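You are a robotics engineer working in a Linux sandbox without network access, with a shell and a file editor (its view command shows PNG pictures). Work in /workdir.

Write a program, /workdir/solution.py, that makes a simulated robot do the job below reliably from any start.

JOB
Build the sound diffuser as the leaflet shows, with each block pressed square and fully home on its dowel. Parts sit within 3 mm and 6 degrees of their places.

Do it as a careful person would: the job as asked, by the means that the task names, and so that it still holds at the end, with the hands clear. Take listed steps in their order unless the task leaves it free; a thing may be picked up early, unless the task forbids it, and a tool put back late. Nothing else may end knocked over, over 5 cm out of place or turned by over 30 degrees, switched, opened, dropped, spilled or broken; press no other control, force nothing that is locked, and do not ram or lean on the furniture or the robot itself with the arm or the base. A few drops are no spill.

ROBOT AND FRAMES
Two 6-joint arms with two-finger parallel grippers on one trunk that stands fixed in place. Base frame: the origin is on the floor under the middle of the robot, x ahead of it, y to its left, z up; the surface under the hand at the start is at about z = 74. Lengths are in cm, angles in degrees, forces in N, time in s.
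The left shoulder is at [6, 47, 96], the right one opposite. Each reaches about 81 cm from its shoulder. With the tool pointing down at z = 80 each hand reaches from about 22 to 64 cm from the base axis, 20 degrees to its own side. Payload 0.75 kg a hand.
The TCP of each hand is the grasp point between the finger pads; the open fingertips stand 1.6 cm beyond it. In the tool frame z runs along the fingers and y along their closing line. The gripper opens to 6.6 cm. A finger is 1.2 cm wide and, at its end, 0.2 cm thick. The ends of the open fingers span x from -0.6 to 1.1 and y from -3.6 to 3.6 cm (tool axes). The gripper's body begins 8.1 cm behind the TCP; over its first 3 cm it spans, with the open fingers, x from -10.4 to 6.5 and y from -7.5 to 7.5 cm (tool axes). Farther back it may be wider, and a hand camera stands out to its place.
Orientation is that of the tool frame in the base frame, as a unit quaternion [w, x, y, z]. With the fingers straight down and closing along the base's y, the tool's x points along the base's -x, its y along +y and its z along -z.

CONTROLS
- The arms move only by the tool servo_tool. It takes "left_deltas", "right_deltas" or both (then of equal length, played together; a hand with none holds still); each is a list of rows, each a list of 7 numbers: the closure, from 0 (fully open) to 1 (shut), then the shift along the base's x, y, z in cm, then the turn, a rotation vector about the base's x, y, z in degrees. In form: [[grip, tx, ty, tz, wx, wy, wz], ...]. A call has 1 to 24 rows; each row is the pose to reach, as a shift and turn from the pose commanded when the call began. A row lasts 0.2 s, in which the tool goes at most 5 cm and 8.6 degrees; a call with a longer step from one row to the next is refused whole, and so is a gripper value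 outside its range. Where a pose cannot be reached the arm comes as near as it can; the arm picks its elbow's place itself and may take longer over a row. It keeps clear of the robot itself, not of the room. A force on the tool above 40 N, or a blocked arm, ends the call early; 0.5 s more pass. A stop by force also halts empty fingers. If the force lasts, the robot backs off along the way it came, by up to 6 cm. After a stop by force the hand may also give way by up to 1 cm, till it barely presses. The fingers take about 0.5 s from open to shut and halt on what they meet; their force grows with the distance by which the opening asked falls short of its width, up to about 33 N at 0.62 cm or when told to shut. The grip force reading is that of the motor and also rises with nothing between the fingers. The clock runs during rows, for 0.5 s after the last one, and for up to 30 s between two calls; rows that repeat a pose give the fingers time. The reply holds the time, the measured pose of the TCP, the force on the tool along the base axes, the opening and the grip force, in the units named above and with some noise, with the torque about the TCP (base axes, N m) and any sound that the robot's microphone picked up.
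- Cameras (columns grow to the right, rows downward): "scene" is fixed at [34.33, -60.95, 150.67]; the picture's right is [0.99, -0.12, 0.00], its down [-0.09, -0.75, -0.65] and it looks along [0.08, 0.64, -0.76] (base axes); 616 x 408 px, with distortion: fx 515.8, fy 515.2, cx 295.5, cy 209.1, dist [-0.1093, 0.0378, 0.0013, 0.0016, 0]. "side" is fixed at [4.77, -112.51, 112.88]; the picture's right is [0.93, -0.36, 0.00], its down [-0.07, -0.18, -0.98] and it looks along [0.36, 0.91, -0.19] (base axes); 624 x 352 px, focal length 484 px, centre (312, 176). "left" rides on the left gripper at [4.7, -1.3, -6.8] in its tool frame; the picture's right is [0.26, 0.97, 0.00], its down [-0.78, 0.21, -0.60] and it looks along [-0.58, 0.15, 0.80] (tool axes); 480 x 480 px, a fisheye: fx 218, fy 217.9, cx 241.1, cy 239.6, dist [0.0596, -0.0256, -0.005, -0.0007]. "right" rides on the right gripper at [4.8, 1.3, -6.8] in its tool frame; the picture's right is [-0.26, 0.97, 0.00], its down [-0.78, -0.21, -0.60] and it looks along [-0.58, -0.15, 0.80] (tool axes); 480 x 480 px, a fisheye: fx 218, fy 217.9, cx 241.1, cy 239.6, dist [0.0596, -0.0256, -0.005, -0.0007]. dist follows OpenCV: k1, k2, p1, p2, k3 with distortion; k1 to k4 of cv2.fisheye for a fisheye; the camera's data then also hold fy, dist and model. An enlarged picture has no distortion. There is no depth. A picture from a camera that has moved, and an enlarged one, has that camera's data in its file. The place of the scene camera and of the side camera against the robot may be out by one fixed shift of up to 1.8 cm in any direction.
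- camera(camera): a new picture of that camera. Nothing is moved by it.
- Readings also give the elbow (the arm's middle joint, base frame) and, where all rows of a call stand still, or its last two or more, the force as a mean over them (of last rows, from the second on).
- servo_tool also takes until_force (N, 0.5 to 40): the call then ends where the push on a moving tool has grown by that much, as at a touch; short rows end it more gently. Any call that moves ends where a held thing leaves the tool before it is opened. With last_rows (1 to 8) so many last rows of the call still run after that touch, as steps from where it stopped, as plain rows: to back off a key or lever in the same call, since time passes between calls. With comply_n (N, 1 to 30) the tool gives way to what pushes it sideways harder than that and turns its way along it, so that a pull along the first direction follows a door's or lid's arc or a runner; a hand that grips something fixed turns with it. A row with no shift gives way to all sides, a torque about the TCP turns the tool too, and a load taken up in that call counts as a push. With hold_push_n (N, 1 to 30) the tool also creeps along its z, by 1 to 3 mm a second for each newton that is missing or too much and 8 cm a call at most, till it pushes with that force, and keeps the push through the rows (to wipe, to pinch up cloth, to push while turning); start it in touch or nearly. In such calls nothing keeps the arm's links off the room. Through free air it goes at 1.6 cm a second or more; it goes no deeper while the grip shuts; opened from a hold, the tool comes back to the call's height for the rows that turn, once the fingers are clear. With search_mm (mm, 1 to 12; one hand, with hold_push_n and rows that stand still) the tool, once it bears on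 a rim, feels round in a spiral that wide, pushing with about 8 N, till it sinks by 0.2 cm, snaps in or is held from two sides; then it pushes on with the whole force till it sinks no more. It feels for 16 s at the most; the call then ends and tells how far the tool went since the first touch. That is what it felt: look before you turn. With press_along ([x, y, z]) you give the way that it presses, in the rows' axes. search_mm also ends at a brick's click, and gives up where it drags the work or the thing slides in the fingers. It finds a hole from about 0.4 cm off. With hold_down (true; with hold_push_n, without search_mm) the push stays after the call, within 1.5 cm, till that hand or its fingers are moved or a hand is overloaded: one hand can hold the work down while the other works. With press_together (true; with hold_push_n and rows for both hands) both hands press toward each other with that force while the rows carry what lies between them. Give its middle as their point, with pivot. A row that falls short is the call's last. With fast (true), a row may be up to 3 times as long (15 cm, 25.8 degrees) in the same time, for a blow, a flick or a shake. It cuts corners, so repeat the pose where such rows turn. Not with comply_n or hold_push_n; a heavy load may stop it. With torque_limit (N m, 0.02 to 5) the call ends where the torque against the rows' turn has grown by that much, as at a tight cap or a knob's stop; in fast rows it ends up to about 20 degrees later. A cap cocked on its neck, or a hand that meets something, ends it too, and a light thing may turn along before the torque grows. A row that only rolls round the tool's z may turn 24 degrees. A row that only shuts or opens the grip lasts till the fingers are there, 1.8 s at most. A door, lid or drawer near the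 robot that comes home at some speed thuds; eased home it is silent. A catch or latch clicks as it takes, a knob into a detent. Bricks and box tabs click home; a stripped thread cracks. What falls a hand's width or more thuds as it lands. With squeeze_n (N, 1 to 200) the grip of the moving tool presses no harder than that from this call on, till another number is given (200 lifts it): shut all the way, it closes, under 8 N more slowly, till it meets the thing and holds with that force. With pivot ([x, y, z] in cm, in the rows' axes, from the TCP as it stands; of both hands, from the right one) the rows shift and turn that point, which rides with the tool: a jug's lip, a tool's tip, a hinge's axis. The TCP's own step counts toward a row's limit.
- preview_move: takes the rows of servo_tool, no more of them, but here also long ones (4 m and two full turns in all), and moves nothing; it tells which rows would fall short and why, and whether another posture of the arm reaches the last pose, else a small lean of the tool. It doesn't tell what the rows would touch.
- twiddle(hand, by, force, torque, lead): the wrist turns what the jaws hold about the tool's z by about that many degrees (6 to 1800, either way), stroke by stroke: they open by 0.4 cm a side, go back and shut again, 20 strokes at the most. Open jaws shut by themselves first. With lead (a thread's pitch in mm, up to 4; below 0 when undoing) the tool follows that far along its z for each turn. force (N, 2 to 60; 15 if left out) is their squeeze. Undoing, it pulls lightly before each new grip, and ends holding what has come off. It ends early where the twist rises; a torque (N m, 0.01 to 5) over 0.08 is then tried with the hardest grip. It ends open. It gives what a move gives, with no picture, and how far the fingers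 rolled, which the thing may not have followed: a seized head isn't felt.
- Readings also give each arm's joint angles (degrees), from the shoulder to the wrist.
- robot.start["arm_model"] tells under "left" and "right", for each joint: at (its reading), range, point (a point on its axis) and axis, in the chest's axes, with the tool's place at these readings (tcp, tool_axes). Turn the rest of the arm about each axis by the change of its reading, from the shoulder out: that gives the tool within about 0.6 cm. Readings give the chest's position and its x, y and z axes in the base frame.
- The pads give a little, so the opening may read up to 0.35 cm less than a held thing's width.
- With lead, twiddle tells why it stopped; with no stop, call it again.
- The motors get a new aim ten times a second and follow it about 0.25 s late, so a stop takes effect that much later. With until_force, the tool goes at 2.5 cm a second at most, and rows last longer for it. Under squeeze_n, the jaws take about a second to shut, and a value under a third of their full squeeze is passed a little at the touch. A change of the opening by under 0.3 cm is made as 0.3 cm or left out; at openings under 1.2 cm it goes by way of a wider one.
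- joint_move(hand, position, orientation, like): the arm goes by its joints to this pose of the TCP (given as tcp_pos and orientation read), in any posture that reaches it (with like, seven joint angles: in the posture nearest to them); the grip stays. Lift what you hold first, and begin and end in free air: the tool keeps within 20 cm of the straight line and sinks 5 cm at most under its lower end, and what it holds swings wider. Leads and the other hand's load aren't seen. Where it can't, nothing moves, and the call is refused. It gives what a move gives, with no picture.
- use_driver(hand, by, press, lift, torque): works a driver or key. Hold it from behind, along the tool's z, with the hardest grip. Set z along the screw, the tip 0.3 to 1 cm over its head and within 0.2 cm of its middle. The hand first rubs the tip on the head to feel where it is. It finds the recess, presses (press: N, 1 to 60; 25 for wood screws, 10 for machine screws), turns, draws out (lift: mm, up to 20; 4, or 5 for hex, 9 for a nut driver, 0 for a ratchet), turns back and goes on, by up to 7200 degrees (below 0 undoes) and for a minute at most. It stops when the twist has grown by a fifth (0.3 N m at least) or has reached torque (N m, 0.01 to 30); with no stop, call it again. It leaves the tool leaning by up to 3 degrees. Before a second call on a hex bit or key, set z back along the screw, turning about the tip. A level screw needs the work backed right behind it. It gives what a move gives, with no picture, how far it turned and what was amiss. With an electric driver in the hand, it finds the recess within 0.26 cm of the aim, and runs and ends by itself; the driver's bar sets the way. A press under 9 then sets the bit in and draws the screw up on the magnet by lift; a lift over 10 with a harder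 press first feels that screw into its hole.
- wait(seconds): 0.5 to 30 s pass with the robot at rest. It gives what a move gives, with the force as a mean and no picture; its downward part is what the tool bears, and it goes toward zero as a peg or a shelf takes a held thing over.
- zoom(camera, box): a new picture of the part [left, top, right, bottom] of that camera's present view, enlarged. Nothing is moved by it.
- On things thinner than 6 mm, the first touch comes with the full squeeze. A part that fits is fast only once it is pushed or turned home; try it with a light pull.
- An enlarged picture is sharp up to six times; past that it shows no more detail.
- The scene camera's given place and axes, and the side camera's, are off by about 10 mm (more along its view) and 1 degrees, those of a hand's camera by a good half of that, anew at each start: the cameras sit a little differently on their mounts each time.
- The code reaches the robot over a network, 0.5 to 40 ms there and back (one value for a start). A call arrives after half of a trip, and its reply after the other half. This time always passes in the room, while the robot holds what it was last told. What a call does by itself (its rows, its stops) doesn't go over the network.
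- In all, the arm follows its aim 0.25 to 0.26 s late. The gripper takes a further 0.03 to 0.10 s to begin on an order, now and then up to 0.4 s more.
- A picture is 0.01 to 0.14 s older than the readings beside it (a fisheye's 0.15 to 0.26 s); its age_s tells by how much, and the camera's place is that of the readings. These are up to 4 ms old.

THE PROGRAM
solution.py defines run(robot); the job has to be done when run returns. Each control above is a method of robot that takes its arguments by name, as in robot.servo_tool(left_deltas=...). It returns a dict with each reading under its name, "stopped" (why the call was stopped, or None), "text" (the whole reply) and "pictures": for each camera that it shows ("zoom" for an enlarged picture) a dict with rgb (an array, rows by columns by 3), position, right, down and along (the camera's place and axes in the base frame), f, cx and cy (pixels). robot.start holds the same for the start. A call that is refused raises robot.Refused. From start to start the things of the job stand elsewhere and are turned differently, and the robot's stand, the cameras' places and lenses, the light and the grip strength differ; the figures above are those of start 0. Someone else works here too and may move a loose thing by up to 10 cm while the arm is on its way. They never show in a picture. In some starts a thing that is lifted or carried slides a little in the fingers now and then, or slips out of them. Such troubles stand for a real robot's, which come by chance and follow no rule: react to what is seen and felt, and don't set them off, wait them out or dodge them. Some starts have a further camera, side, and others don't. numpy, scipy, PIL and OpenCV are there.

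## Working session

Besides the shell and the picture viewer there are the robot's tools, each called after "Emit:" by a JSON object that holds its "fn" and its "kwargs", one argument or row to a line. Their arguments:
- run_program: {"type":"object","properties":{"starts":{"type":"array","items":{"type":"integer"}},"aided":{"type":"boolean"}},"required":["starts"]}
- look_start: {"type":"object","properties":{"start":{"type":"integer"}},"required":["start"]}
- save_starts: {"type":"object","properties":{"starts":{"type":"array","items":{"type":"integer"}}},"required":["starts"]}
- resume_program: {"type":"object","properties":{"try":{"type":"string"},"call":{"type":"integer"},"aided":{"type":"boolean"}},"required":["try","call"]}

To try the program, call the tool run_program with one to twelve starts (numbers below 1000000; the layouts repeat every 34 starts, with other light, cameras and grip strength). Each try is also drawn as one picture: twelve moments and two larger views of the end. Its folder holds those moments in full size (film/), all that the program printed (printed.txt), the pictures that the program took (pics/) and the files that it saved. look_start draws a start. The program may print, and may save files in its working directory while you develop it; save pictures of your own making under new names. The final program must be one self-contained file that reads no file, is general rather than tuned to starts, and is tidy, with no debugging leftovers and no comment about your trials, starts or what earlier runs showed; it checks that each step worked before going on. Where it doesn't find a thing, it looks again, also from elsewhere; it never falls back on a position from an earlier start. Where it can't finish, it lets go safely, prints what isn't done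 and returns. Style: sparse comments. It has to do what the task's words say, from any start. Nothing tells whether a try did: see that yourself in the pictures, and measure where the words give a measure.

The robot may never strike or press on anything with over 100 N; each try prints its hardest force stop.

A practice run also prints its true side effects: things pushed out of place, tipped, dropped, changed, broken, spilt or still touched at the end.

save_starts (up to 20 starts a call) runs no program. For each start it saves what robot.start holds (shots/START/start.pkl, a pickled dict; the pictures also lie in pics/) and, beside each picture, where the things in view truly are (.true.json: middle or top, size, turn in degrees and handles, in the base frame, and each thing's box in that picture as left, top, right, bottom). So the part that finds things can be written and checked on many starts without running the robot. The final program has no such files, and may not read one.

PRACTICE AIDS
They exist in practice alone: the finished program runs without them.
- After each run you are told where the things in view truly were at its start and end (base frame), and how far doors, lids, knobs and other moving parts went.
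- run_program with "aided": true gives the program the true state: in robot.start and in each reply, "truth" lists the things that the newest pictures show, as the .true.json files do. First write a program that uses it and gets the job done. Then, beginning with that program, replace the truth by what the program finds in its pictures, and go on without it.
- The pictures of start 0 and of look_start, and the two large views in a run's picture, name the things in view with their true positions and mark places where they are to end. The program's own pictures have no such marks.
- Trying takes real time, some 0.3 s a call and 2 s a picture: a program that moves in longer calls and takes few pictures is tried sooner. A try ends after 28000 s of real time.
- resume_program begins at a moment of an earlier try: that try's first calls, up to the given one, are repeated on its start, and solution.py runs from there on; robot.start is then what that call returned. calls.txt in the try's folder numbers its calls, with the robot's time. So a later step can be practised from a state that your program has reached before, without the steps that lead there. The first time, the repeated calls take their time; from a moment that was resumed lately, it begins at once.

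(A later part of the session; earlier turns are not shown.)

```bash
cd /workdir/src; cat f_job.py
```

```text
# ---------------------------------------------------------------- the job

# Places to look from: x, y toward the arm's side, z, outward tilt and roll.
VANTAGE = ((46, 10, 100, 15, 140), (57, 22, 98, 35, 150), (45, 32, 98, 10, 80), (40, 16, 102, 0, 40),
           (36, 28, 96, -15, -10), (52, 20, 95, 38, -80), (44, 4, 96, 22, -145))


class Job:
    def __init__(self, robot):
        self.robot = robot
        self.arms = [Arm(robot, "right"), Arm(robot, "left")]
        self.world = Map(self.arms)
        self.active, self.searches, self.errand = None, 0, None

    def pending(self):
        return [c for c in CELLS if c not in [b.cell for b in self.world.seated()]]

    def terrain(self):
        return Terrain(self.world.things(), self.world.backdrop)

    def build(self):
        for arm in self.arms:
            arm.anchor()
        self.park(self.arms[1])
        self.survey()
        for _ in range(150):
            try:
                if not self.pending() and self.inspect():
                    break
                if self.pending() and not self.advance():
                    break
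            except (Halted, self.robot.Refused) as trouble:
                self.recover(trouble)

    def advance(self):
        """Takes the next step; False if there is none to take."""
        world, pending = self.world, self.pending()
        if self.active.load:
            return self.deliver(self.active)
        kind = min((PLAN[r][c] for r, c in pending), key=STEPS.index)
        cells = [(r, c) for r, c in pending if PLAN[r][c] == kind]
        blocks = [b for b in world.known(kind) if not b.cell]
        if world.board is None or world.board.trust < 0 or len(blocks) < len(cells):
            return self.search()
        shift = board_slide(world, pending)
        if shift is not None and self.make_room(shift):
            return True
        plan = Plan(world, kind, cells)
        cost, block = min(((plan.pickup(b)[0], b) for b in blocks), key=lambda o: o[0])
        if cost < 9:
            return self.fetch(plan, block, (cells, None))
        return self.unblock(kind, cells, blocks, cost) or cost < np.inf and self.fetch(plan, block, (cells, None)) or self.search()

    # Moving about

    def use(self, arm):
        if self.active not in (None, arm):
            self.park(self.active)
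        self.active = arm

    def park(self, arm):
        self.travel(arm, frame(pointing(10 * arm.sign, 0), [27, -42 * arm.sign, 104]))

    def headroom(self, arm, pose, terrain, least):
        """The pose raised till the hand and its load are clear of all round them, as far as the arm goes."""
        need = max(least, 1.5 - terrain.clearance(pose[None], hand_points(arm), 1.75)[0, 0])
        options = shifted(pose, np.linspace(need, 0, 12)[:, None] * EZ)
        return options[np.argmax(arm.reaches(options))]

    def rise(self, arm, least=0.0):
        pose = self.headroom(arm, arm.pose, self.terrain(), least)
        if pose[2, 3] > arm.pose[2, 3] + 0.3:
            arm.line(pose, 0.5)

    def travel(self, arm, pose):
        self.rise(arm)
        arm.anchor()
        arm.follow(route(arm, np.clip(arm.solve(pose), LOW, HIGH), self.terrain()), 0.8 if arm.load else 1.0)

    def hover(self, arm, pose, least):
        self.travel(arm, self.headroom(arm, pose, self.terrain(), least))
        return self.world.look(arm)

    # Looking

    def survey(self):
        for arm in self.arms:
            for vantage in VANTAGE:
                self.view_from(arm, *vantage)
        things = [t for t in self.world.things() if t.trust > 0.9]
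        self.world.backdrop = max([60.0] + [t.corners()[:, 0].max() + 1.5 for t in things])

    def view_from(self, arm, x, y, z, tilt, roll):
        self.use(arm)
        arm.grip(OPEN)
        point = np.array([x, -y * arm.sign, z])
        self.hover(arm, frame(pointing(heading(point - arm.base), tilt, roll * arm.sign), point), 0)

    def complete(self):
        world = self.world
        return world.board is not None and world.board.trust > 0.9 and all(len(world.known(k)) >= COUNT[k] for k in STEPS)

    def search(self):
        """Looks round from new places till all is found; False when that has been tried often enough."""
        self.searches += 1
        for arm in sorted(self.arms, key=lambda a: a is not self.active):
            for vantage in VANTAGE:
                self.view_from(arm, *(vantage + self.world.dice.uniform(-1, 1, 5) * [4, 6, 2, 5, 12]))
                if self.complete():
                    return self.searches < 12
        return self.searches < 6

    def inspect(self):
        return True

    # Making room

    def make_room(self, shift):
        """Moves a block out of the board's way or, with the way clear, slides the board."""
        world = self.world
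        world.goal = world.board.pose[:3, 3] + shift
        reserved = swept(world.board, shift, 1.5) | swept(Board(shifted(world.board.pose, shift)), 0, 3.0) | self.handover()
        if self.put_aside(in_the_way(world, shift), reserved):
            return True
        handle = board_handle(world, shift)
        if handle:
            self.slide(*handle, shift)
        return bool(handle)

    def handover(self):
        """The part of the table that both arms reach."""
        return np.uint8(np.max([norm(Terrain.GRID[..., :2] - arm.base[:2]) for arm in self.arms], axis=0) < 64)

    def put_aside(self, blocks, reserved):
        plans = {kind: Plan(self.world, kind, [], reserved) for kind in {b.kind for b in blocks}}
        cost, block = min([(plans[b.kind].pickup(b)[0], b) for b in blocks] + [(np.inf, None)], key=lambda o: o[0])
        return cost < np.inf and self.fetch(plans[block.kind], block, ([], reserved))

    def unblock(self, kind, cells, blocks, present):
        """Puts aside a block that keeps the wanted ones from being taken or handed over."""
        world, zone = self.world, self.handover()
        world.goal = world.board.pose[:3, 3]
        others = [b for b in world.loose() if b not in blocks]
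        crowding = [b for b in others if min(norm(b.pose[:3, 3] - t.pose[:3, 3]) for t in blocks) < 15]
        for group in [[b] for b in crowding] + [[b for b in others if zone[Terrain.index(b.corners())].any()], crowding]:
            plan = Plan(world, kind, cells, without=group)
            cost, block = min(((plan.pickup(b)[0], b) for b in blocks), key=lambda o: o[0])
            reserved = zone | swept(world.board, 0, 3.0) | Terrain.footprint(block.corners(), 8.0)
            if cost < present - 2 and self.put_aside(group, reserved):
                return True
        return False

    def slide(self, arm, tool, shift):
        board = self.world.board
        self.use(arm)
        arm.grip(2.6)
        grasp, before = inverse(board.pose) @ tool, board.pose
        self.hover(arm, tool, 6.0)
        if norm(between(before, board.pose)[:3]) > 1.5:
            raise Halted("the board is somewhere else")
        arm.line(shifted(board.pose @ grasp, 2.0 * EZ), 0.4)
        self.world.look(arm)
        self.descend(arm, board.pose @ grasp)
        arm.grip(0)
        if abs(arm.gap - 2 * DOWEL_RADIUS) > 0.25:
            raise Halted("the dowel is not between the fingers")
        start, before = arm.pose, board.pose
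        try:
            arm.line(shifted(start, shift), 0.3, False)
        finally:
            board.pose, board.trust = shifted(before, (arm.pose - start)[:3, 3] * [1, 1, 0]), -0.5
        arm.grip(2.6)
        self.rise(arm, 5.0)
        self.view_board(arm)

    def view_board(self, arm):
        for roll, offset in ((140, (-3, 2)), (60, (-7, 5))):
            x, y, _ = self.world.board.pose[:3, 3]
            self.view_from(arm, x + offset[0], -y * arm.sign + offset[1], 97, 15, roll)

    # Handling blocks

    def descend(self, arm, pose):
        arm.line(pose, 0.3)
        if arm.pose[2, 3] > pose[2, 3] + 0.45:
            raise Halted("the hand met something on its way down")

    def fetch(self, plan, block, errand):
        world = self.world
        _, arm, grasp, opening = plan.pickup(block)
        self.use(arm)
        arm.grip(opening)
        before, tool = block.pose, block.pose @ grasp
        view = self.hover(arm, tool, 5.5)
        moved = between(before, block.pose)
        if block not in world.blocks or norm(moved[:3]) > 0.5 or norm(moved[3:]) > 5:
            return True
        block.failures.append(tool)
        if view.support[block][1] < 0.6:
            raise Halted("the block does not show where it should")
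        arm.line(shifted(block.pose @ grasp, 2.5 * EZ), 0.4)
        view = world.look(arm)
        if block not in world.blocks or view.support[block][0] > 15 and view.support[block][1] < 0.45:
            raise Halted("the block is gone")
        if block.pose[:3, 2] @ before[:3, 2] < 0:
            block.failures.pop()
            return True
        self.descend(arm, block.pose @ grasp)
        arm.grip(0)
        if not arm.holds():
            world.loosen(block, resting(1, 10))
            raise Halted("the block is not between the fingers")
        world.forget(block)
        block.ride(arm)
        block.local, block.failures = squared(block.local), []
        arm.load, self.errand = block, errand
        self.rise(arm, 3.0)
        world.look(arm)
        return True

    def deliver(self, arm):
        block = arm.load
        cost, pose, cell = Plan(self.world, block.kind, *self.errand).destination(arm)
        if cost == np.inf:
            cost, pose, cell = Plan(self.world, block.kind, self.errand[0] or [CELLS[0]]).destination(arm)
        if cost == np.inf:
            return False
        if cell:
            self.seat(arm, inverse(self.world.board.pose) @ pose, cell)
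        else:
            self.place(arm, pose)
        return True

    def still_held(self, arm, grasp):
        change = between(grasp, arm.load.local)
        return norm(change[:3]) < 0.4 and norm(change[3:]) < 4

    def place(self, arm, pose):
        block, grasp = arm.load, arm.load.local
        self.hover(arm, pose @ inverse(grasp), 2.5)
        if not self.still_held(arm, grasp) or self.terrain().clearance(pose[None], lattice(block.half, (3, 3, 5)), 0.5) < -0.5:
            return
        self.descend(arm, shifted(pose, -0.1 * EZ) @ inverse(block.local))
        self.release(arm, None)
        block.pose = frame(pose[:3, :3], [*block.pose[:2, 3], pose[2, 3]])
        block.trust = 1.5
        self.world.loosen(block, resting(0.25, 2))
        self.rise(arm, 5.0)
        self.world.look(arm)

    def release(self, arm, carrier):
        block, arm.load = arm.load, None
        block.ride(carrier)
        arm.grip(PINCH)

    def seat(self, arm, home, cell):
        """Lowers the block past its neighbours onto its dowel and presses it home; home is in the board's frame."""
        world, block, board = self.world, arm.load, self.world.board
        grasp, before = block.local, board.pose

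        def goal(height, offset=(0, 0)):
            return board.pose @ shifted(home, [*offset, height]) @ inverse(block.local)

        def error():
            return between(home, inverse(board.pose) @ block.pose)

        self.hover(arm, goal(0), skyline(world, cell) + 2.0)
        if not self.still_held(arm, grasp) or norm(between(before, board.pose)[:3]) > 1:
            return
        for level, offset in self.levels(cell):
            for attempt in range(6):
                arm.line(goal(level + 0.6, offset), 0.3)
                if attempt or level == skyline(world, cell) or not offset.any():
                    world.look(arm)
                aim = offset + (attempt > 1) * 0.15 * rz(110.0 * attempt)[:2, 0]
                arm.settle(goal(level + 0.3, aim), apply(block.local, -block.half * EZ), 0.08)
                arm.line(goal(level - 0.85, aim), 0.2, False)
                if error()[2] < level - 0.4:
                    break
                world.look(arm)
            else:
                raise Halted("the block does not go down")
        arm.line(goal(0.1), 0.2, False)
        for force in (16, 22, 28, 32):
            arm.press(goal(0), force)
            arm.press(goal(0), 3)
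            world.look(arm)
            if error()[2] < 0.15:
                break
        else:
            raise Halted("the block does not go home")
        yaw = error()[5]
        self.release(arm, board)
        block.local, block.cell, block.trust = frame(rz(yaw) @ home[:3, :3], home[:3, 3]), cell, 2.5
        self.rise(arm, 4.0)
        world.look(arm)

    def levels(self, cell):
        """The heights at which a block passes its neighbours' tops and the dowel's, each with a shift away from them."""
        away = {}
        for other in self.world.seated():
            step = (cell_centre(cell) - cell_centre(other.cell))[:2] / PITCH
            if norm(step) < 1.5:
                away[other.length] = away.get(other.length, 0) + step / norm(step) ** 4
        return [(h, 0.16 * np.clip(2 * away[h], -1, 1)) for h in sorted(away, reverse=True)] + [(DOWEL_TOP - FLOOR, np.zeros(2))]

    def recover(self, trouble):
        arm = self.active
        try:
            if arm.load and not arm.holds():
                self.world.drop(arm.load)
                arm.load = None
            if not arm.load and arm.opening == 0:
                arm.grip(min(OPEN, max(arm.gap + 1.2, 2.6)))
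            self.rise(arm, 3.0)
            self.world.look(arm)
        except (Halted, self.robot.Refused):
            pass

    def finish(self):
        self.park(self.active)


def squared(local):
    """The pose in the tool frame that a block takes once the pads lie flat on two of its sides."""
    sides = np.vstack([local[:3, :2].T, -local[:3, :2].T])
    side = sides[sides[:, 1].argmax()]
    turn = rot(unit(np.cross(side, EY)) * np.degrees(np.arccos(min(side[1], 1))))
    middle = turn @ (local[:3, 3] - PAD * EZ) + PAD * EZ
    return frame(turn @ local[:3, :3], middle * [1, 0, 1])


def run(robot):
    job = Job(robot)
    job.build()
    job.finish()
    if job.pending():
        print("Not done: no block is seated in", ", ".join(f"row {r + 1} column {c + 1}" for r, c in job.pending()))
```

```bash
cd /workdir/src; cat b_vision.py
```

```text
# ---------------------------------------------------------------- things

def box_edges(half, lift=0.0):
    """Rows of start, end and the two face normals for the twelve edges of a box."""
    out = []
    for a in range(3):
        b, c = (a + 1) % 3, (a + 2) % 3
        for sb, sc in itertools.product((-1, 1), repeat=2):
            first, second = sb * np.eye(3)[b], sc * np.eye(3)[c]
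            middle = first * half[b] + second * half[c] + lift * EZ
            run = np.eye(3)[a] * half[a]
            out.append([middle - run, middle + run, first, second])
    return np.array(out)


CORNERS = np.array(list(itertools.product((-1, 1), repeat=3)), float)


class Posed:
    """Something with a pose that a fit may shift and turn."""
    size = 6
    carrier = None

    def nudge(self, step):
        self.pose = nudged(self.pose, step)


class Block(Posed):
    """Its frame lies in its middle; z runs from the hole to the top."""
    DRIFT = resting(0.02, 0.15)

    def __init__(self, kind, pose):
        self.kind, self.local = kind, pose
        self.length = LENGTH[kind]
        self.half = np.array([SIDE, SIDE, self.length]) / 2
        self.edges = box_edges(self.half)
        self.cell, self.failures = None, []
        self.hole_odds = self.trust = 0.0

    @property
    def pose(self):
        return self.carrier.pose @ self.local if self.carrier else self.local

    @pose.setter
    def pose(self, pose):
        self.local = inverse(self.carrier.pose) @ pose if self.carrier else pose

    def ride(self, carrier):
        pose = self.pose
        self.carrier = carrier
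        self.pose = pose

    def weigh_hole(self, odds):
        """Adds evidence that the hole is where the frame has it, and turns the frame round if need be."""
        self.hole_odds = np.clip(self.hole_odds + odds, -8, 8)
        if self.hole_odds < 0:
            self.local, self.hole_odds = self.local @ frame(rx(180)), -self.hole_odds

    def boxes(self):
        return [(self.pose, self.half)]

    def corners(self):
        return apply(self.pose, CORNERS * self.half)

    def outline(self, eye):
        return self.edges, np.full(12, CLASSES.index(self.kind))


class Board(Posed):
    """Its frame lies on the table under its middle; the yellow plate is on its -y side."""
    kind = "board"
    DRIFT = resting(0.02, 0.05)

    def __init__(self, pose):
        self.pose, self.trust, self.plate_odds = pose, 0.0, np.zeros(4)
        self.dowels = np.array([cell_centre(c) for c in CELLS])
        inner = []
        for turn in rz(np.arange(4) * 90.0):
            ends = np.array([[INNER, -INNER, RIM], [INNER, INNER, RIM], EZ, -EX])
            inner.append(ends @ turn.T)
        self.edges = np.concatenate([box_edges([OUTER, OUTER, (RIM - FEET) / 2], (RIM + FEET) / 2), inner])

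    def boxes(self):
        out = [(self.pose @ frame(origin=FLOOR / 2 * EZ), np.array([OUTER, OUTER, FLOOR / 2]))]
        for turn in rz(np.arange(4) * 90.0):
            middle = turn @ [(OUTER + INNER) / 2, 0, RIM / 2]
            out.append((self.pose @ frame(turn, middle), np.array([(OUTER - INNER) / 2, OUTER, RIM / 2])))
        return out

    def corners(self):
        return apply(self.pose, (CORNERS + EZ) * [OUTER, OUTER, RIM / 2])

    def outline(self, eye):
        """The frame's edges and, as seen from eye, the flanks and heads of the dowels."""
        toward = unit((eye - self.dowels) * [1, 1, 0])
        across = np.cross(EZ, toward)
        up = np.broadcast_to(EZ, toward.shape)
        shoulder = self.dowels + (DOWEL_TOP - 0.08) * EZ
        steep = unit(eye - shoulder)[:, 2:] > 0.97
        rows = []
        for sign in (-1, 1):
            flank = sign * across * DOWEL_RADIUS
            rows.append([self.dowels + flank + (FLOOR + 0.3) * EZ, shoulder + flank, toward, sign * across - toward])
        for angle in (-60, 0, 60, 120, 180, 240):
            out = -toward @ rz(angle).T
            run = 0.16 * np.cross(EZ, out)
            point = shoulder + DOWEL_RADIUS * out
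            shown = steep | (abs(angle) < 90)
            rows.append([point - run * shown, point + run * shown, up, out - 3 * up])
        rows = np.concatenate([np.stack(r, axis=1) for r in rows])
        kinds = np.r_[np.full(len(self.edges), NEUTRAL), np.full(len(rows), CLASSES.index("cream"))]
        return np.concatenate([self.edges, rows]), kinds


def hidden(points, eye, boxes):
    """Which of the points lie behind one of the boxes as seen from eye."""
    if not boxes:
        return np.zeros(len(points), bool)
    poses = np.array([b[0] for b in boxes])
    halves = np.array([b[1] for b in boxes])[:, None] - 0.03
    start = (points[None] - poses[:, None, :3, 3]) @ poses[:, :3, :3]
    run = (eye - points)[None] @ poses[:, :3, :3]
    run = np.where(np.abs(run) < 1e-9, 1e-9, run)
    a, b = (-halves - start) / run, (halves - start) / run
    enter, leave = np.minimum(a, b).max(-1), np.maximum(a, b).min(-1)
    return ((enter < leave) & (leave > 0) & (enter < 1)).any(0)


# ---------------------------------------------------------------- pictures

CLASSES = ("cream", "teal", "orange", "brown", "neutral", "wood")
NEUTRAL = 4
# Log red and log blue against green, relative to the grey table: mean, spread along and across the hue.
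HUES = {"cream": ((0.125, -0.29), 0.07, 0.03), "teal": ((-0.62, -0.01), 0.2, 0.06),
        "orange": ((0.59, -0.57), 0.17, 0.09), "brown": ((0.26, -0.16), 0.09, 0.045),
        "neutral": ((0.0, 0.02), 0.05, 0.045), "wood": ((0.195, -0.27), 0.05, 0.025)}


class View(Posed):
    """A picture with its lens and its pose (camera to world)."""

    def __init__(self, picture):
        self.rgb = np.asarray(picture["rgb"], np.float32)
        self.focal = np.array([picture["f"], picture.get("fy", picture["f"])], float)
        self.centre = np.array([picture["cx"], picture["cy"]], float)
        self.model, self.dist = picture.get("model"), picture.get("dist")
        u, _, vt = np.linalg.svd(np.column_stack([picture[k] for k in ("right", "down", "along")]))
        self.pose = frame(u @ vt, picture["position"])
        self.clear = np.zeros(self.rgb.shape[:2], np.uint8)
        self.clear[2:-2, 2:-2] = 1
        if self.model == "fisheye":
            rows, columns = np.indices(self.clear.shape)
            self.clear[np.hypot(columns - self.centre[0], rows - self.centre[1]) > 1.1 * self.focal[0]] = 0
        self.hue = self.shares = None

    def lens(self, points):
        """Pixels of points given in the camera's frame."""
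        xy, z = points[..., :2], points[..., 2]
        if self.model == "fisheye":
            r = np.maximum(norm(xy), 1e-9)
            angle = np.arctan2(r, z)
            bent = angle * np.polyval(np.r_[self.dist[::-1], 1], np.minimum(angle, 1.3) ** 2)
            flat = xy * (bent / r)[..., None]
        else:
            flat = xy / np.maximum(z, 1e-3)[..., None]
            if self.model == "radial":
                k1, k2, p1, p2, k3 = self.dist
                x, y = flat[..., 0], flat[..., 1]
                r2 = np.minimum(x * x + y * y, 1.0)
                skew = np.stack([2 * p1 * x * y + p2 * (r2 + 2 * x * x), p1 * (r2 + 2 * y * y) + 2 * p2 * x * y], -1)
                flat = flat * np.polyval([k3, k2, k1, 1], r2)[..., None] + skew * (r2 < 1)[..., None]
        return flat * self.focal + self.centre

    def project(self, points):
        return self.lens((np.asarray(points) - self.pose[:3, 3]) @ self.pose[:3, :3])

    def rays(self, pixels):
        flat = (np.asarray(pixels, float) - self.centre) / self.focal
        guess = flat.copy()
        for _ in range(6):
            if self.model == "fisheye":
                r = np.maximum(norm(guess), 1e-9)[..., None]
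                local = np.concatenate([guess * np.sin(r) / r, np.cos(r)], -1)
            else:
                local = np.concatenate([guess, np.ones_like(guess[..., :1])], -1)
            guess += flat - (self.lens(local) - self.centre) / self.focal
        return unit(local) @ self.pose[:3, :3].T

    def on_plane(self, pixels, height):
        rays = self.rays(pixels)
        return self.pose[:3, 3] + rays * ((height - self.pose[2, 3]) / np.minimum(rays[..., 2], -1e-3))[..., None]

    def pick(self, image, pixels):
        """Interpolated values at the pixels; zero outside the picture."""
        flat = np.clip(pixels, -9, 9999).reshape(-1, 2).astype(np.float32)
        count = len(flat)
        grid = np.resize(flat, (count // 1000 + 1, 1000, 2)) if count else np.zeros((1, 1, 2), np.float32)
        values = cv2.remap(image, grid, None, cv2.INTER_LINEAR)
        return values.reshape((-1,) + image.shape[2:])[:count].reshape(pixels.shape[:-1] + image.shape[2:])

    def is_clear(self, pixels):
        return self.pick(self.clear, pixels) > 0

    def hull(self, corners):
        """The outline in pixels of a convex thing."""
        steps = np.linspace(0, 1, 9)[:, None, None]
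        pairs = np.array(list(itertools.combinations(corners, 2)))
        pixels = self.project(pairs[:, 0] + steps * (pairs[:, 1] - pairs[:, 0])).reshape(-1, 2)
        return cv2.convexHull(np.clip(pixels, -3000, 3000).round().astype(np.int32))

    def cover(self, mask, corners, value, margin=0):
        outline = self.hull(corners)
        cv2.fillConvexPoly(mask, outline, value)
        if margin:
            cv2.polylines(mask, [outline], True, value, 2 * margin)

    def chroma(self):
        if self.hue is None:
            smooth = np.log(cv2.GaussianBlur(self.rgb, (0, 0), 0.8) + 4)
            self.hue = smooth[..., ::2] - smooth[..., 1:2]
        return self.hue

    def classify(self, grey):
        """Each pixel's shares of the colour classes, given the hue of the grey table."""
        hue = self.chroma() - np.float32(grey)
        grain = (1.0 / (self.rgb[..., 1] + 8)) ** 2
        odds = []
        for name in CLASSES:
            mean, along, across = HUES[name]
            way = unit(np.array(mean))
            off = hue - np.float32(mean)
            a, b = off @ np.float32(way), off @ np.float32([-way[1], way[0]])
            va, vb = along ** 2 + grain, across ** 2 + grain
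            odds.append((1 + (a * a / va + b * b / vb) / 6) ** -4 / np.sqrt(va * vb))
        total = sum(odds) + 0.05
        self.shares = [np.float32(o / total) for o in odds]

    def share(self, kinds, pixels):
        out = np.zeros(pixels.shape[:-1], np.float32)
        for k in np.unique(kinds):
            out[kinds == k] = self.pick(self.shares[k], pixels[kinds == k])
        return out


class Trace:
    """Points along the visible edges of some things, and the picture's edges found across them."""

    def __init__(self, view, things, boxes, reach):
        eye = view.pose[:3, 3]
        parts = [t.outline(apply(inverse(t.pose), eye)) for t in things]
        owner = np.concatenate([np.full(len(p[0]), i) for i, p in enumerate(parts)])
        local, kinds = np.concatenate([p[0] for p in parts]), np.concatenate([p[1] for p in parts])
        poses = np.array([t.pose for t in things])[owner]
        world = np.einsum("eij,ekj->eki", poses[:, :3, :3], local)
        world[:, :2] += poses[:, None, :3, 3]
        facing = np.einsum("ekj,ej->ek", world[:, 2:], eye - world[:, 0]) > 0
        sight = unit(world[:, :2] - eye)
        length = norm(sight[:, 0] - sight[:, 1]) * view.focal[0]
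        spacing = 4.0 * max(1.0, view.focal[0] / 400) ** 0.5
        counts = np.where(facing.any(1) & (length > 1.0), np.clip(length / spacing, 1, 40), 0).astype(int)
        edge = np.repeat(np.arange(len(counts)), counts)
        share = (np.arange(len(edge)) - (np.cumsum(counts) - counts)[edge] + 0.5) / counts[edge]
        points = world[edge, 0] + share[:, None] * (world[edge, 1] - world[edge, 0])
        keep = view.is_clear(view.project(points))
        keep[keep] = ~hidden(points[keep], eye, boxes)
        edge, share, points = edge[keep], share[keep], points[keep]
        pixels = view.project(points)
        tangent = unit(view.project(points + 0.01 * unit(world[edge, 1] - world[edge, 0])) - pixels)
        normal = tangent[:, ::-1] * [1, -1]
        outward = unit(world[edge, 2]) + unit(world[edge, 3])
        flip = ((view.project(points + 0.01 * outward) - pixels) * normal).sum(1) < 0
        normal[flip] *= -1
        self.view, self.owner, self.kinds, self.edge = view, owner[edge], kinds[edge], edge
        self.local = local[edge, 0] + share[:, None] * (local[edge, 1] - local[edge, 0])
        self.pixels, self.normal, self.crease = pixels, normal, facing.all(1)[edge]
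        self.search(tangent, reach)

    def search(self, tangent, reach):
        view, count = self.view, len(self.pixels)
        steps = np.arange(-reach - 3, reach + 3.1, 0.5)
        line = self.pixels[:, None] + steps[:, None] * self.normal[:, None]
        sideways = np.where(self.kinds == 0, 0.7, 1.3)[:, None, None] * tangent[:, None]
        rgb = sum(view.pick(view.rgb, line + k * sideways) for k in (-1, 0, 1)) / 3
        slope = norm(rgb[:, 4:] - rgb[:, :-4])[:, 3:-3]
        logs = np.log(rgb + 10)
        change = (logs[:, 10:] - logs[:, :-10])
        contrast = np.hypot(change.mean(-1), 2 * change.std(-1))
        own = view.share(self.kinds, line)
        inside, outside = own[:, :-10], own[:, 10:]
        fits = np.where(self.crease[:, None], 0.4 * inside * outside, inside * (1 - 0.8 * outside))
        darker = inside * np.where(self.crease[:, None], 0.3, np.where(change.mean(-1) > 0, 1.0, 0.15))
        fits = np.where((self.kinds == NEUTRAL)[:, None], darker, fits)
        sharp = slope / (rgb[:, 5:-5].mean(-1) + 15)
        score = np.minimum(np.minimum(contrast, 1.5 * sharp) / 0.35, 1) * (0.04 + fits)
        clear = view.is_clear(line)
        score *= clear[:, :-10] & clear[:, 10:]
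        left, middle, right = slope[:, :-2], slope[:, 1:-1], slope[:, 2:]
        score = score[:, 1:-1] * ((middle >= left) & (middle > right))
        offset = steps[6:-6] + 0.25 * np.clip((right - left) / np.maximum(2 * middle - left - right, 1e-6), -1, 1)
        best = np.argsort(-score, axis=1)[:, :4]
        rows = np.arange(count)[:, None]
        self.offsets, self.scores = offset[rows, best], score[rows, best]

    def residuals(self, things, width):
        """For each point: its place, the way to the likeliest picture edge, and the weight of that."""
        poses = np.array([t.pose for t in things])[self.owner]
        points = np.einsum("eij,ej->ei", poses[:, :3, :3], self.local) + poses[:, :3, 3]
        moved = ((self.view.project(points) - self.pixels) * self.normal).sum(1)
        gaps = self.offsets - moved[:, None]
        weights = self.scores / (1 + (gaps / width) ** 2) ** 2
        best = weights.argmax(1)[:, None]
        return points, np.take_along_axis(gaps, best, 1)[:, 0], np.take_along_axis(weights, best, 1)[:, 0]

    def support(self, things, width=1.5):
        """Per thing: the number of visible outline points and the share of them that the picture bears out."""
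        _, gaps, weights = self.residuals(things, width)
        outline = ~self.crease
        count = np.bincount(self.owner[outline], minlength=len(things))
        good = np.bincount(self.owner[outline], np.minimum(weights[outline] / 0.3, 1), len(things))
        return count, good / np.maximum(count, 1)


def adjust(views, things, movers, covariance, schedule, others=(), moved=None):
    """Shifts the movers till the edges of the things meet those in the pictures.

    covariance is that of the movers' errors (cm and degrees, world axes) and schedule lists how many
    pixels each pass searches. Returns the last traces and the new covariance.
    """
    starts = np.cumsum([0] + [m.size for m in movers])
    slot = dict(zip(movers, starts))
    stiffness = np.linalg.inv(covariance)
    moved = np.zeros(starts[-1]) if moved is None else moved
    owners = [t if t in slot else t.carrier if t.carrier in slot else None for t in things]
    columns = np.array([slot.get(o, -1) for o in owners])
    for reach in schedule:
        boxes = [b for t in (*things, *others) for b in t.boxes()]
        traces = [Trace(v, things, boxes, reach) for v in views]
        for width in np.geomspace(max(reach * 0.8, 1.3), max(reach * 0.35, 1.0), 4):
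            matrix, pull = stiffness.copy(), -stiffness @ moved
            origins = np.array([(o or t).pose[:3, 3] for o, t in zip(owners, things)])
            for trace in traces:
                view = trace.view
                points, gaps, weights = trace.residuals(things, width)
                shifts = view.project(points[:, None] + 1e-3 * np.eye(3)) - view.project(points)[:, None]
                slope = np.einsum("eij,ej->ei", shifts, trace.normal) / 1e-3
                rows = np.zeros((len(points), len(moved)))
                if view in slot:
                    lever = points - view.pose[:3, 3]
                    rows[:, slot[view]:slot[view] + 6] = -np.c_[slope, np.radians(np.cross(lever, slope))]
                free = np.flatnonzero(columns[trace.owner] >= 0)
                lever = points[free] - origins[trace.owner[free]]
                rows[free[:, None], columns[trace.owner[free], None] + np.arange(6)] = \
                    np.c_[slope[free], np.radians(np.cross(lever, slope[free]))]
                weighted = rows.T * weights / width ** 2
                matrix += weighted @ rows
                pull += weighted @ gaps
            step = np.linalg.solve(matrix, pull)
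            moved = moved + step
            for m in movers:
                m.nudge(step[slot[m]:slot[m] + m.size])
    return traces, np.linalg.inv(matrix)


SCATTER = np.random.default_rng(0).normal(size=(2000, 6)) * np.linspace(0, 1.3, 2000)[:, None] ** 0.3


def best_step(view, things, others, mover, covariance):
    """Of many likely steps of the mover, the one that puts the things' colours where the picture has them."""
    trace = Trace(view, things, [b for t in (*things, *others) for b in t.boxes()], 1)
    use = np.flatnonzero(~trace.crease & (trace.kinds != NEUTRAL))
    if len(use) < 12:
        return np.zeros(6)
    use = use[::len(use) // 250 + 1]
    points, inset, kinds = trace.residuals(things, 1)[0][use], 3.0 * trace.normal[use], trace.kinds[use]
    steps = SCATTER @ np.linalg.cholesky(covariance).T
    change = nudged(mover.pose, steps) @ inverse(mover.pose)
    to_view = inverse(view.pose) @ (inverse(change) if mover is view else change)
    pixels = view.lens(np.einsum("sij,pj->psi", to_view[:, :3, :3], points) + to_view[:, :3, 3])
    gain = view.share(kinds, pixels - inset[:, None]) - view.share(kinds, pixels + inset[:, None])
    return steps[np.argmax(gain.mean(0) - 0.001 * norm(SCATTER) ** 2)]


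def fit(view, thing, others, covariance, reach=8):
    """Fits one thing to a picture; returns the share of its outline that is borne out."""
    traces, _ = adjust([view], [thing], [thing], covariance, (reach, reach / 2, 2), others)
    count, support = traces[0].support([thing])
    return support[0] * min(1.0, count[0] / 15)


# ---------------------------------------------------------------- finding things

def ground(step, height=TABLE):
    """A grid over the part of the table that the arms can reach."""
    x, y = np.meshgrid(np.arange(24, 80, step), np.arange(-60, 60, step), indexing="ij")
    return np.stack([x, y, np.full_like(x, height, float)], -1)


def plate_evidence(view, pose, boxes):
    """For each quarter turn of the board's frame: 1 if the yellow plate shows where it would lie, -1 if not."""
    plate = np.array([[x, -(OUTER + INNER) / 2, RIM + 0.05] for x in np.linspace(-1.5, 1.5, 5)])
    points = apply(pose, plate @ rz(-90.0 * np.arange(4))).reshape(-1, 3)
    pixels = view.project(points)
    hue = view.pick(view.chroma(), pixels)
    yellow = (hue[:, 1] < -0.55) & (hue[:, 0] < 0.45)
    return (view.is_clear(pixels) * ~hidden(points, view.pose[:3, 3], boxes) * (2 * yellow - 1)).reshape(4, 5).mean(1)


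def find_board(view, earlier=None, riders=()):
    """The board's pose, from its dark frame, its dowels and its plate, or None."""
    step, points = 0.7, ground(0.7, TABLE + RIM - 0.5)
    pixels = view.project(points)
    clear = np.float32(view.is_clear(pixels))
    light = np.log(view.pick(cv2.blur(view.rgb[..., 1], (3, 3)), pixels) + 5)
    neutral = view.pick(view.shares[NEUTRAL], pixels)
    padded = [np.pad(a, 24) for a in (clear, light, neutral)]

    def beside(offset):
        i, j = 24 + np.round(offset[:2] / step).astype(int)
        return [a[i:i + clear.shape[0], j:j + clear.shape[1]] for a in padded]

    guesses = []
    for yaw in range(0, 90, 4):
        gain, seen = np.zeros((2,) + clear.shape)
        for turn, along in itertools.product(rz(yaw + 90.0 * np.arange(4)), np.linspace(-8, 8, 7)):
            inner, outer = beside(turn @ [OUTER - 0.9, along, 0]), beside(turn @ [OUTER + 1.6, along, 0])
            gain += inner[0] * outer[0] * inner[2] * np.clip(outer[1] - inner[1], -0.3, 0.6)
            seen += inner[0] * outer[0]
        score = gain / (seen + 8)
        guesses.append((score.max(), yaw, points.reshape(-1, 3)[score.argmax()]))
    best, found = 0.0, None
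    for _, yaw, point in sorted(guesses, key=lambda g: -g[0])[:3]:
        for turn in rz(yaw + 90.0 * np.arange(4)):
            board = Board(frame(turn, [*point[:2], TABLE]))
            twins = [Block(b.kind, b.local) for b in riders]
            for twin in twins:
                twin.carrier = board
            things = [board] + twins
            traces, _ = adjust([view], things, [board], spread(1, 1, 1, 2, 2, 4), (12, 7, 4, 2))
            count, support = traces[0].support(things)
            alike = earlier is not None and earlier[:3, 0] @ board.pose[:3, 0] > 0.7
            seen = count @ support / (count.sum() + 20)
            score = seen + 0.3 * plate_evidence(view, board.pose, [])[0] + 0.2 * alike
            if seen > 0.6 and score > best:
                best, found = score, board.pose
    return found


def outline_gain(view, kind, poses, free):
    """For each pose of a block: how well its outline parts the block's colour from the rest."""
    block, own = Block(kind, None), view.shares[CLASSES.index(kind)]
    start, end, first, second = block.edges.transpose(1, 0, 2)
    eyes = (inverse(poses) @ view.pose[:, 3])[:, None, :3] - start
    pose, edge = np.nonzero(((eyes * first).sum(-1) > 0) != ((eyes * second).sum(-1) > 0))
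    along = start[edge, None] + np.array([0.14, 0.38, 0.62, 0.86])[:, None] * (end - start)[edge, None]
    outward = 0.35 * (first + second)[edge, None]
    to_view = (inverse(view.pose) @ poses)[pose]
    inner, outer = (view.lens(p @ to_view[:, :3, :3].transpose(0, 2, 1) + to_view[:, None, :3, 3])
                    for p in (along - outward, along + outward))
    weight = (view.pick(free, inner) > 0) * view.is_clear(outer) * norm(end - start)[edge, None]
    contrast = norm(np.log(view.pick(view.rgb, inner) + 10) - np.log(view.pick(view.rgb, outer) + 10))
    gain = view.pick(own, inner) * np.clip(np.maximum(1 - view.pick(own, outer), 0.8 * contrast), 0, 1)
    seen = np.bincount(pose, weight.sum(1), len(poses))
    whole = np.bincount(pose, 4 * norm(end - start)[edge], len(poses))
    return np.bincount(pose, (gain * weight).sum(1), len(poses)) / np.maximum(seen, 0.75 * whole)


def find_blocks(view, kind, known):
    """Blocks of a kind that rest on the table and are none of the known things, each with its support."""
    free, own = view.clear.copy(), view.shares[CLASSES.index(kind)]
    for thing in known:
        if thing.kind == kind:
            view.cover(free, thing.corners(), 0)
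    poses = []
    for height, turns in ((SIDE / 2, rz(np.arange(0, 180, 10)) @ ry(90)), (LENGTH[kind] / 2, rz(np.arange(0, 90, 10)))):
        middles = ground(0.7, TABLE + height).reshape(-1, 3)
        middles = middles[(norm(middles - view.pose[:3, 3]) < 55) & (view.pick(own * free, view.project(middles)) > 0.3)]
        core = view.pick(own * free, view.project(middles[:, None] + 1.1 * np.vstack([np.eye(3), -np.eye(3)]))).mean(1)
        ring = view.pick(own, view.project(middles[:, None] + 7 * rz(np.arange(0, 360, 30))[..., 0])).mean(1)
        order = np.argsort(ring - core)[:300]
        poses.append(frame(turns, middles[order[(core - ring / 2)[order] > 0.35], None]).reshape(-1, 4, 4))
    poses, found = np.concatenate(poses), []
    if not len(poses):
        return found
    gains = outline_gain(view, kind, poses, free) + 0.08 * (kind == "cream") * poses[:, 2, 2]
    for _ in range(10):
        if gains.max() < 0.35:
            break
        block = Block(kind, poses[gains.argmax()])
        gains[norm(poses[:, :3, 3] - block.pose[:3, 3]) < 1.5] = 0
        others = known + [b for b, _ in found]
        support = fit(view, block, others, resting(0.5, 5))
        if kind == "cream" and block.pose[2, 2] < 0.5:
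            upright = Block(kind, frame(rz(heading(block.pose[:3, 2])), block.pose[:3, 3] - 0.5 * EZ))
            seen = fit(view, upright, others, resting(0.7, 5), 12)
            block, support = (upright, seen) if seen > support - 0.12 else (block, support)
        if support > 0.55 and not any(overlap(block, other) for other in others):
            found.append((block, support))
            view.cover(free, block.corners(), 0)
            gains *= view.pick(free, view.project(poses[:, :3, 3]))
    return found


def overlap(block, other):
    points = apply(block.pose, np.vstack([CORNERS * (block.half - 0.7), np.linspace(-EZ, EZ, 7) * (block.half - 1)]))
    return any((np.abs(apply(inverse(pose), points)) < half).all(1).any() for pose, half in other.boxes())


DISC = np.stack(np.meshgrid(np.linspace(-1.5, 1.5, 25), np.linspace(-1.5, 1.5, 25)), -1)


class EndFace:
    """The end of a block that faces the camera, as far as it shows."""

    def __init__(self, view, block, boxes):
        eye = apply(inverse(block.pose), view.pose[:3, 3])
        self.end = np.sign(eye[2])
        sight = eye - self.end * block.half * EZ
        facing = self.end * unit(sight)[2]
        self.points = apply(block.pose, np.dstack([DISC, np.full(DISC.shape[:2], self.end * block.half[2])]))
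        self.span = facing / norm(sight)
        self.shown = facing > 0.25 and self.span > 0.008
        if self.shown:
            covered = hidden(self.points.reshape(-1, 3), view.pose[:3, 3], boxes).reshape(DISC.shape[:2])
            free = view.is_clear(view.project(self.points)) & ~covered
            self.ring = free & (norm(DISC) > 0.75) & (norm(DISC) < 1.5)
            self.shown = free[norm(DISC) < 0.9].all() and self.ring.sum() > 200

    def evidence(self, view):
        """Log odds that the hole is in the block's -z end."""
        sharpness = self.span * view.focal[0]
        smooth = cv2.GaussianBlur(view.rgb.sum(-1), (0, 0), max(0.3, 0.06 * sharpness))
        light = np.log(view.pick(smooth, view.project(self.points)) + 15)
        x, y = DISC[..., 0], DISC[..., 1]
        terms = np.dstack([np.ones_like(x), x, y, x * y, x * x - y * y])
        light -= terms @ np.linalg.lstsq(terms[self.ring], light[self.ring], rcond=None)[0]
        spot, grain = np.sqrt(np.mean(light[norm(DISC) < 0.5] ** 2)), light[self.ring].std()
        weight = np.interp(grain, [0.08, 0.16], [1, 0]) * np.interp(sharpness, [2, 7], [0, 1])
        return -self.end * weight * np.clip(6 * np.log(spot / 0.1), -3, 4)
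```

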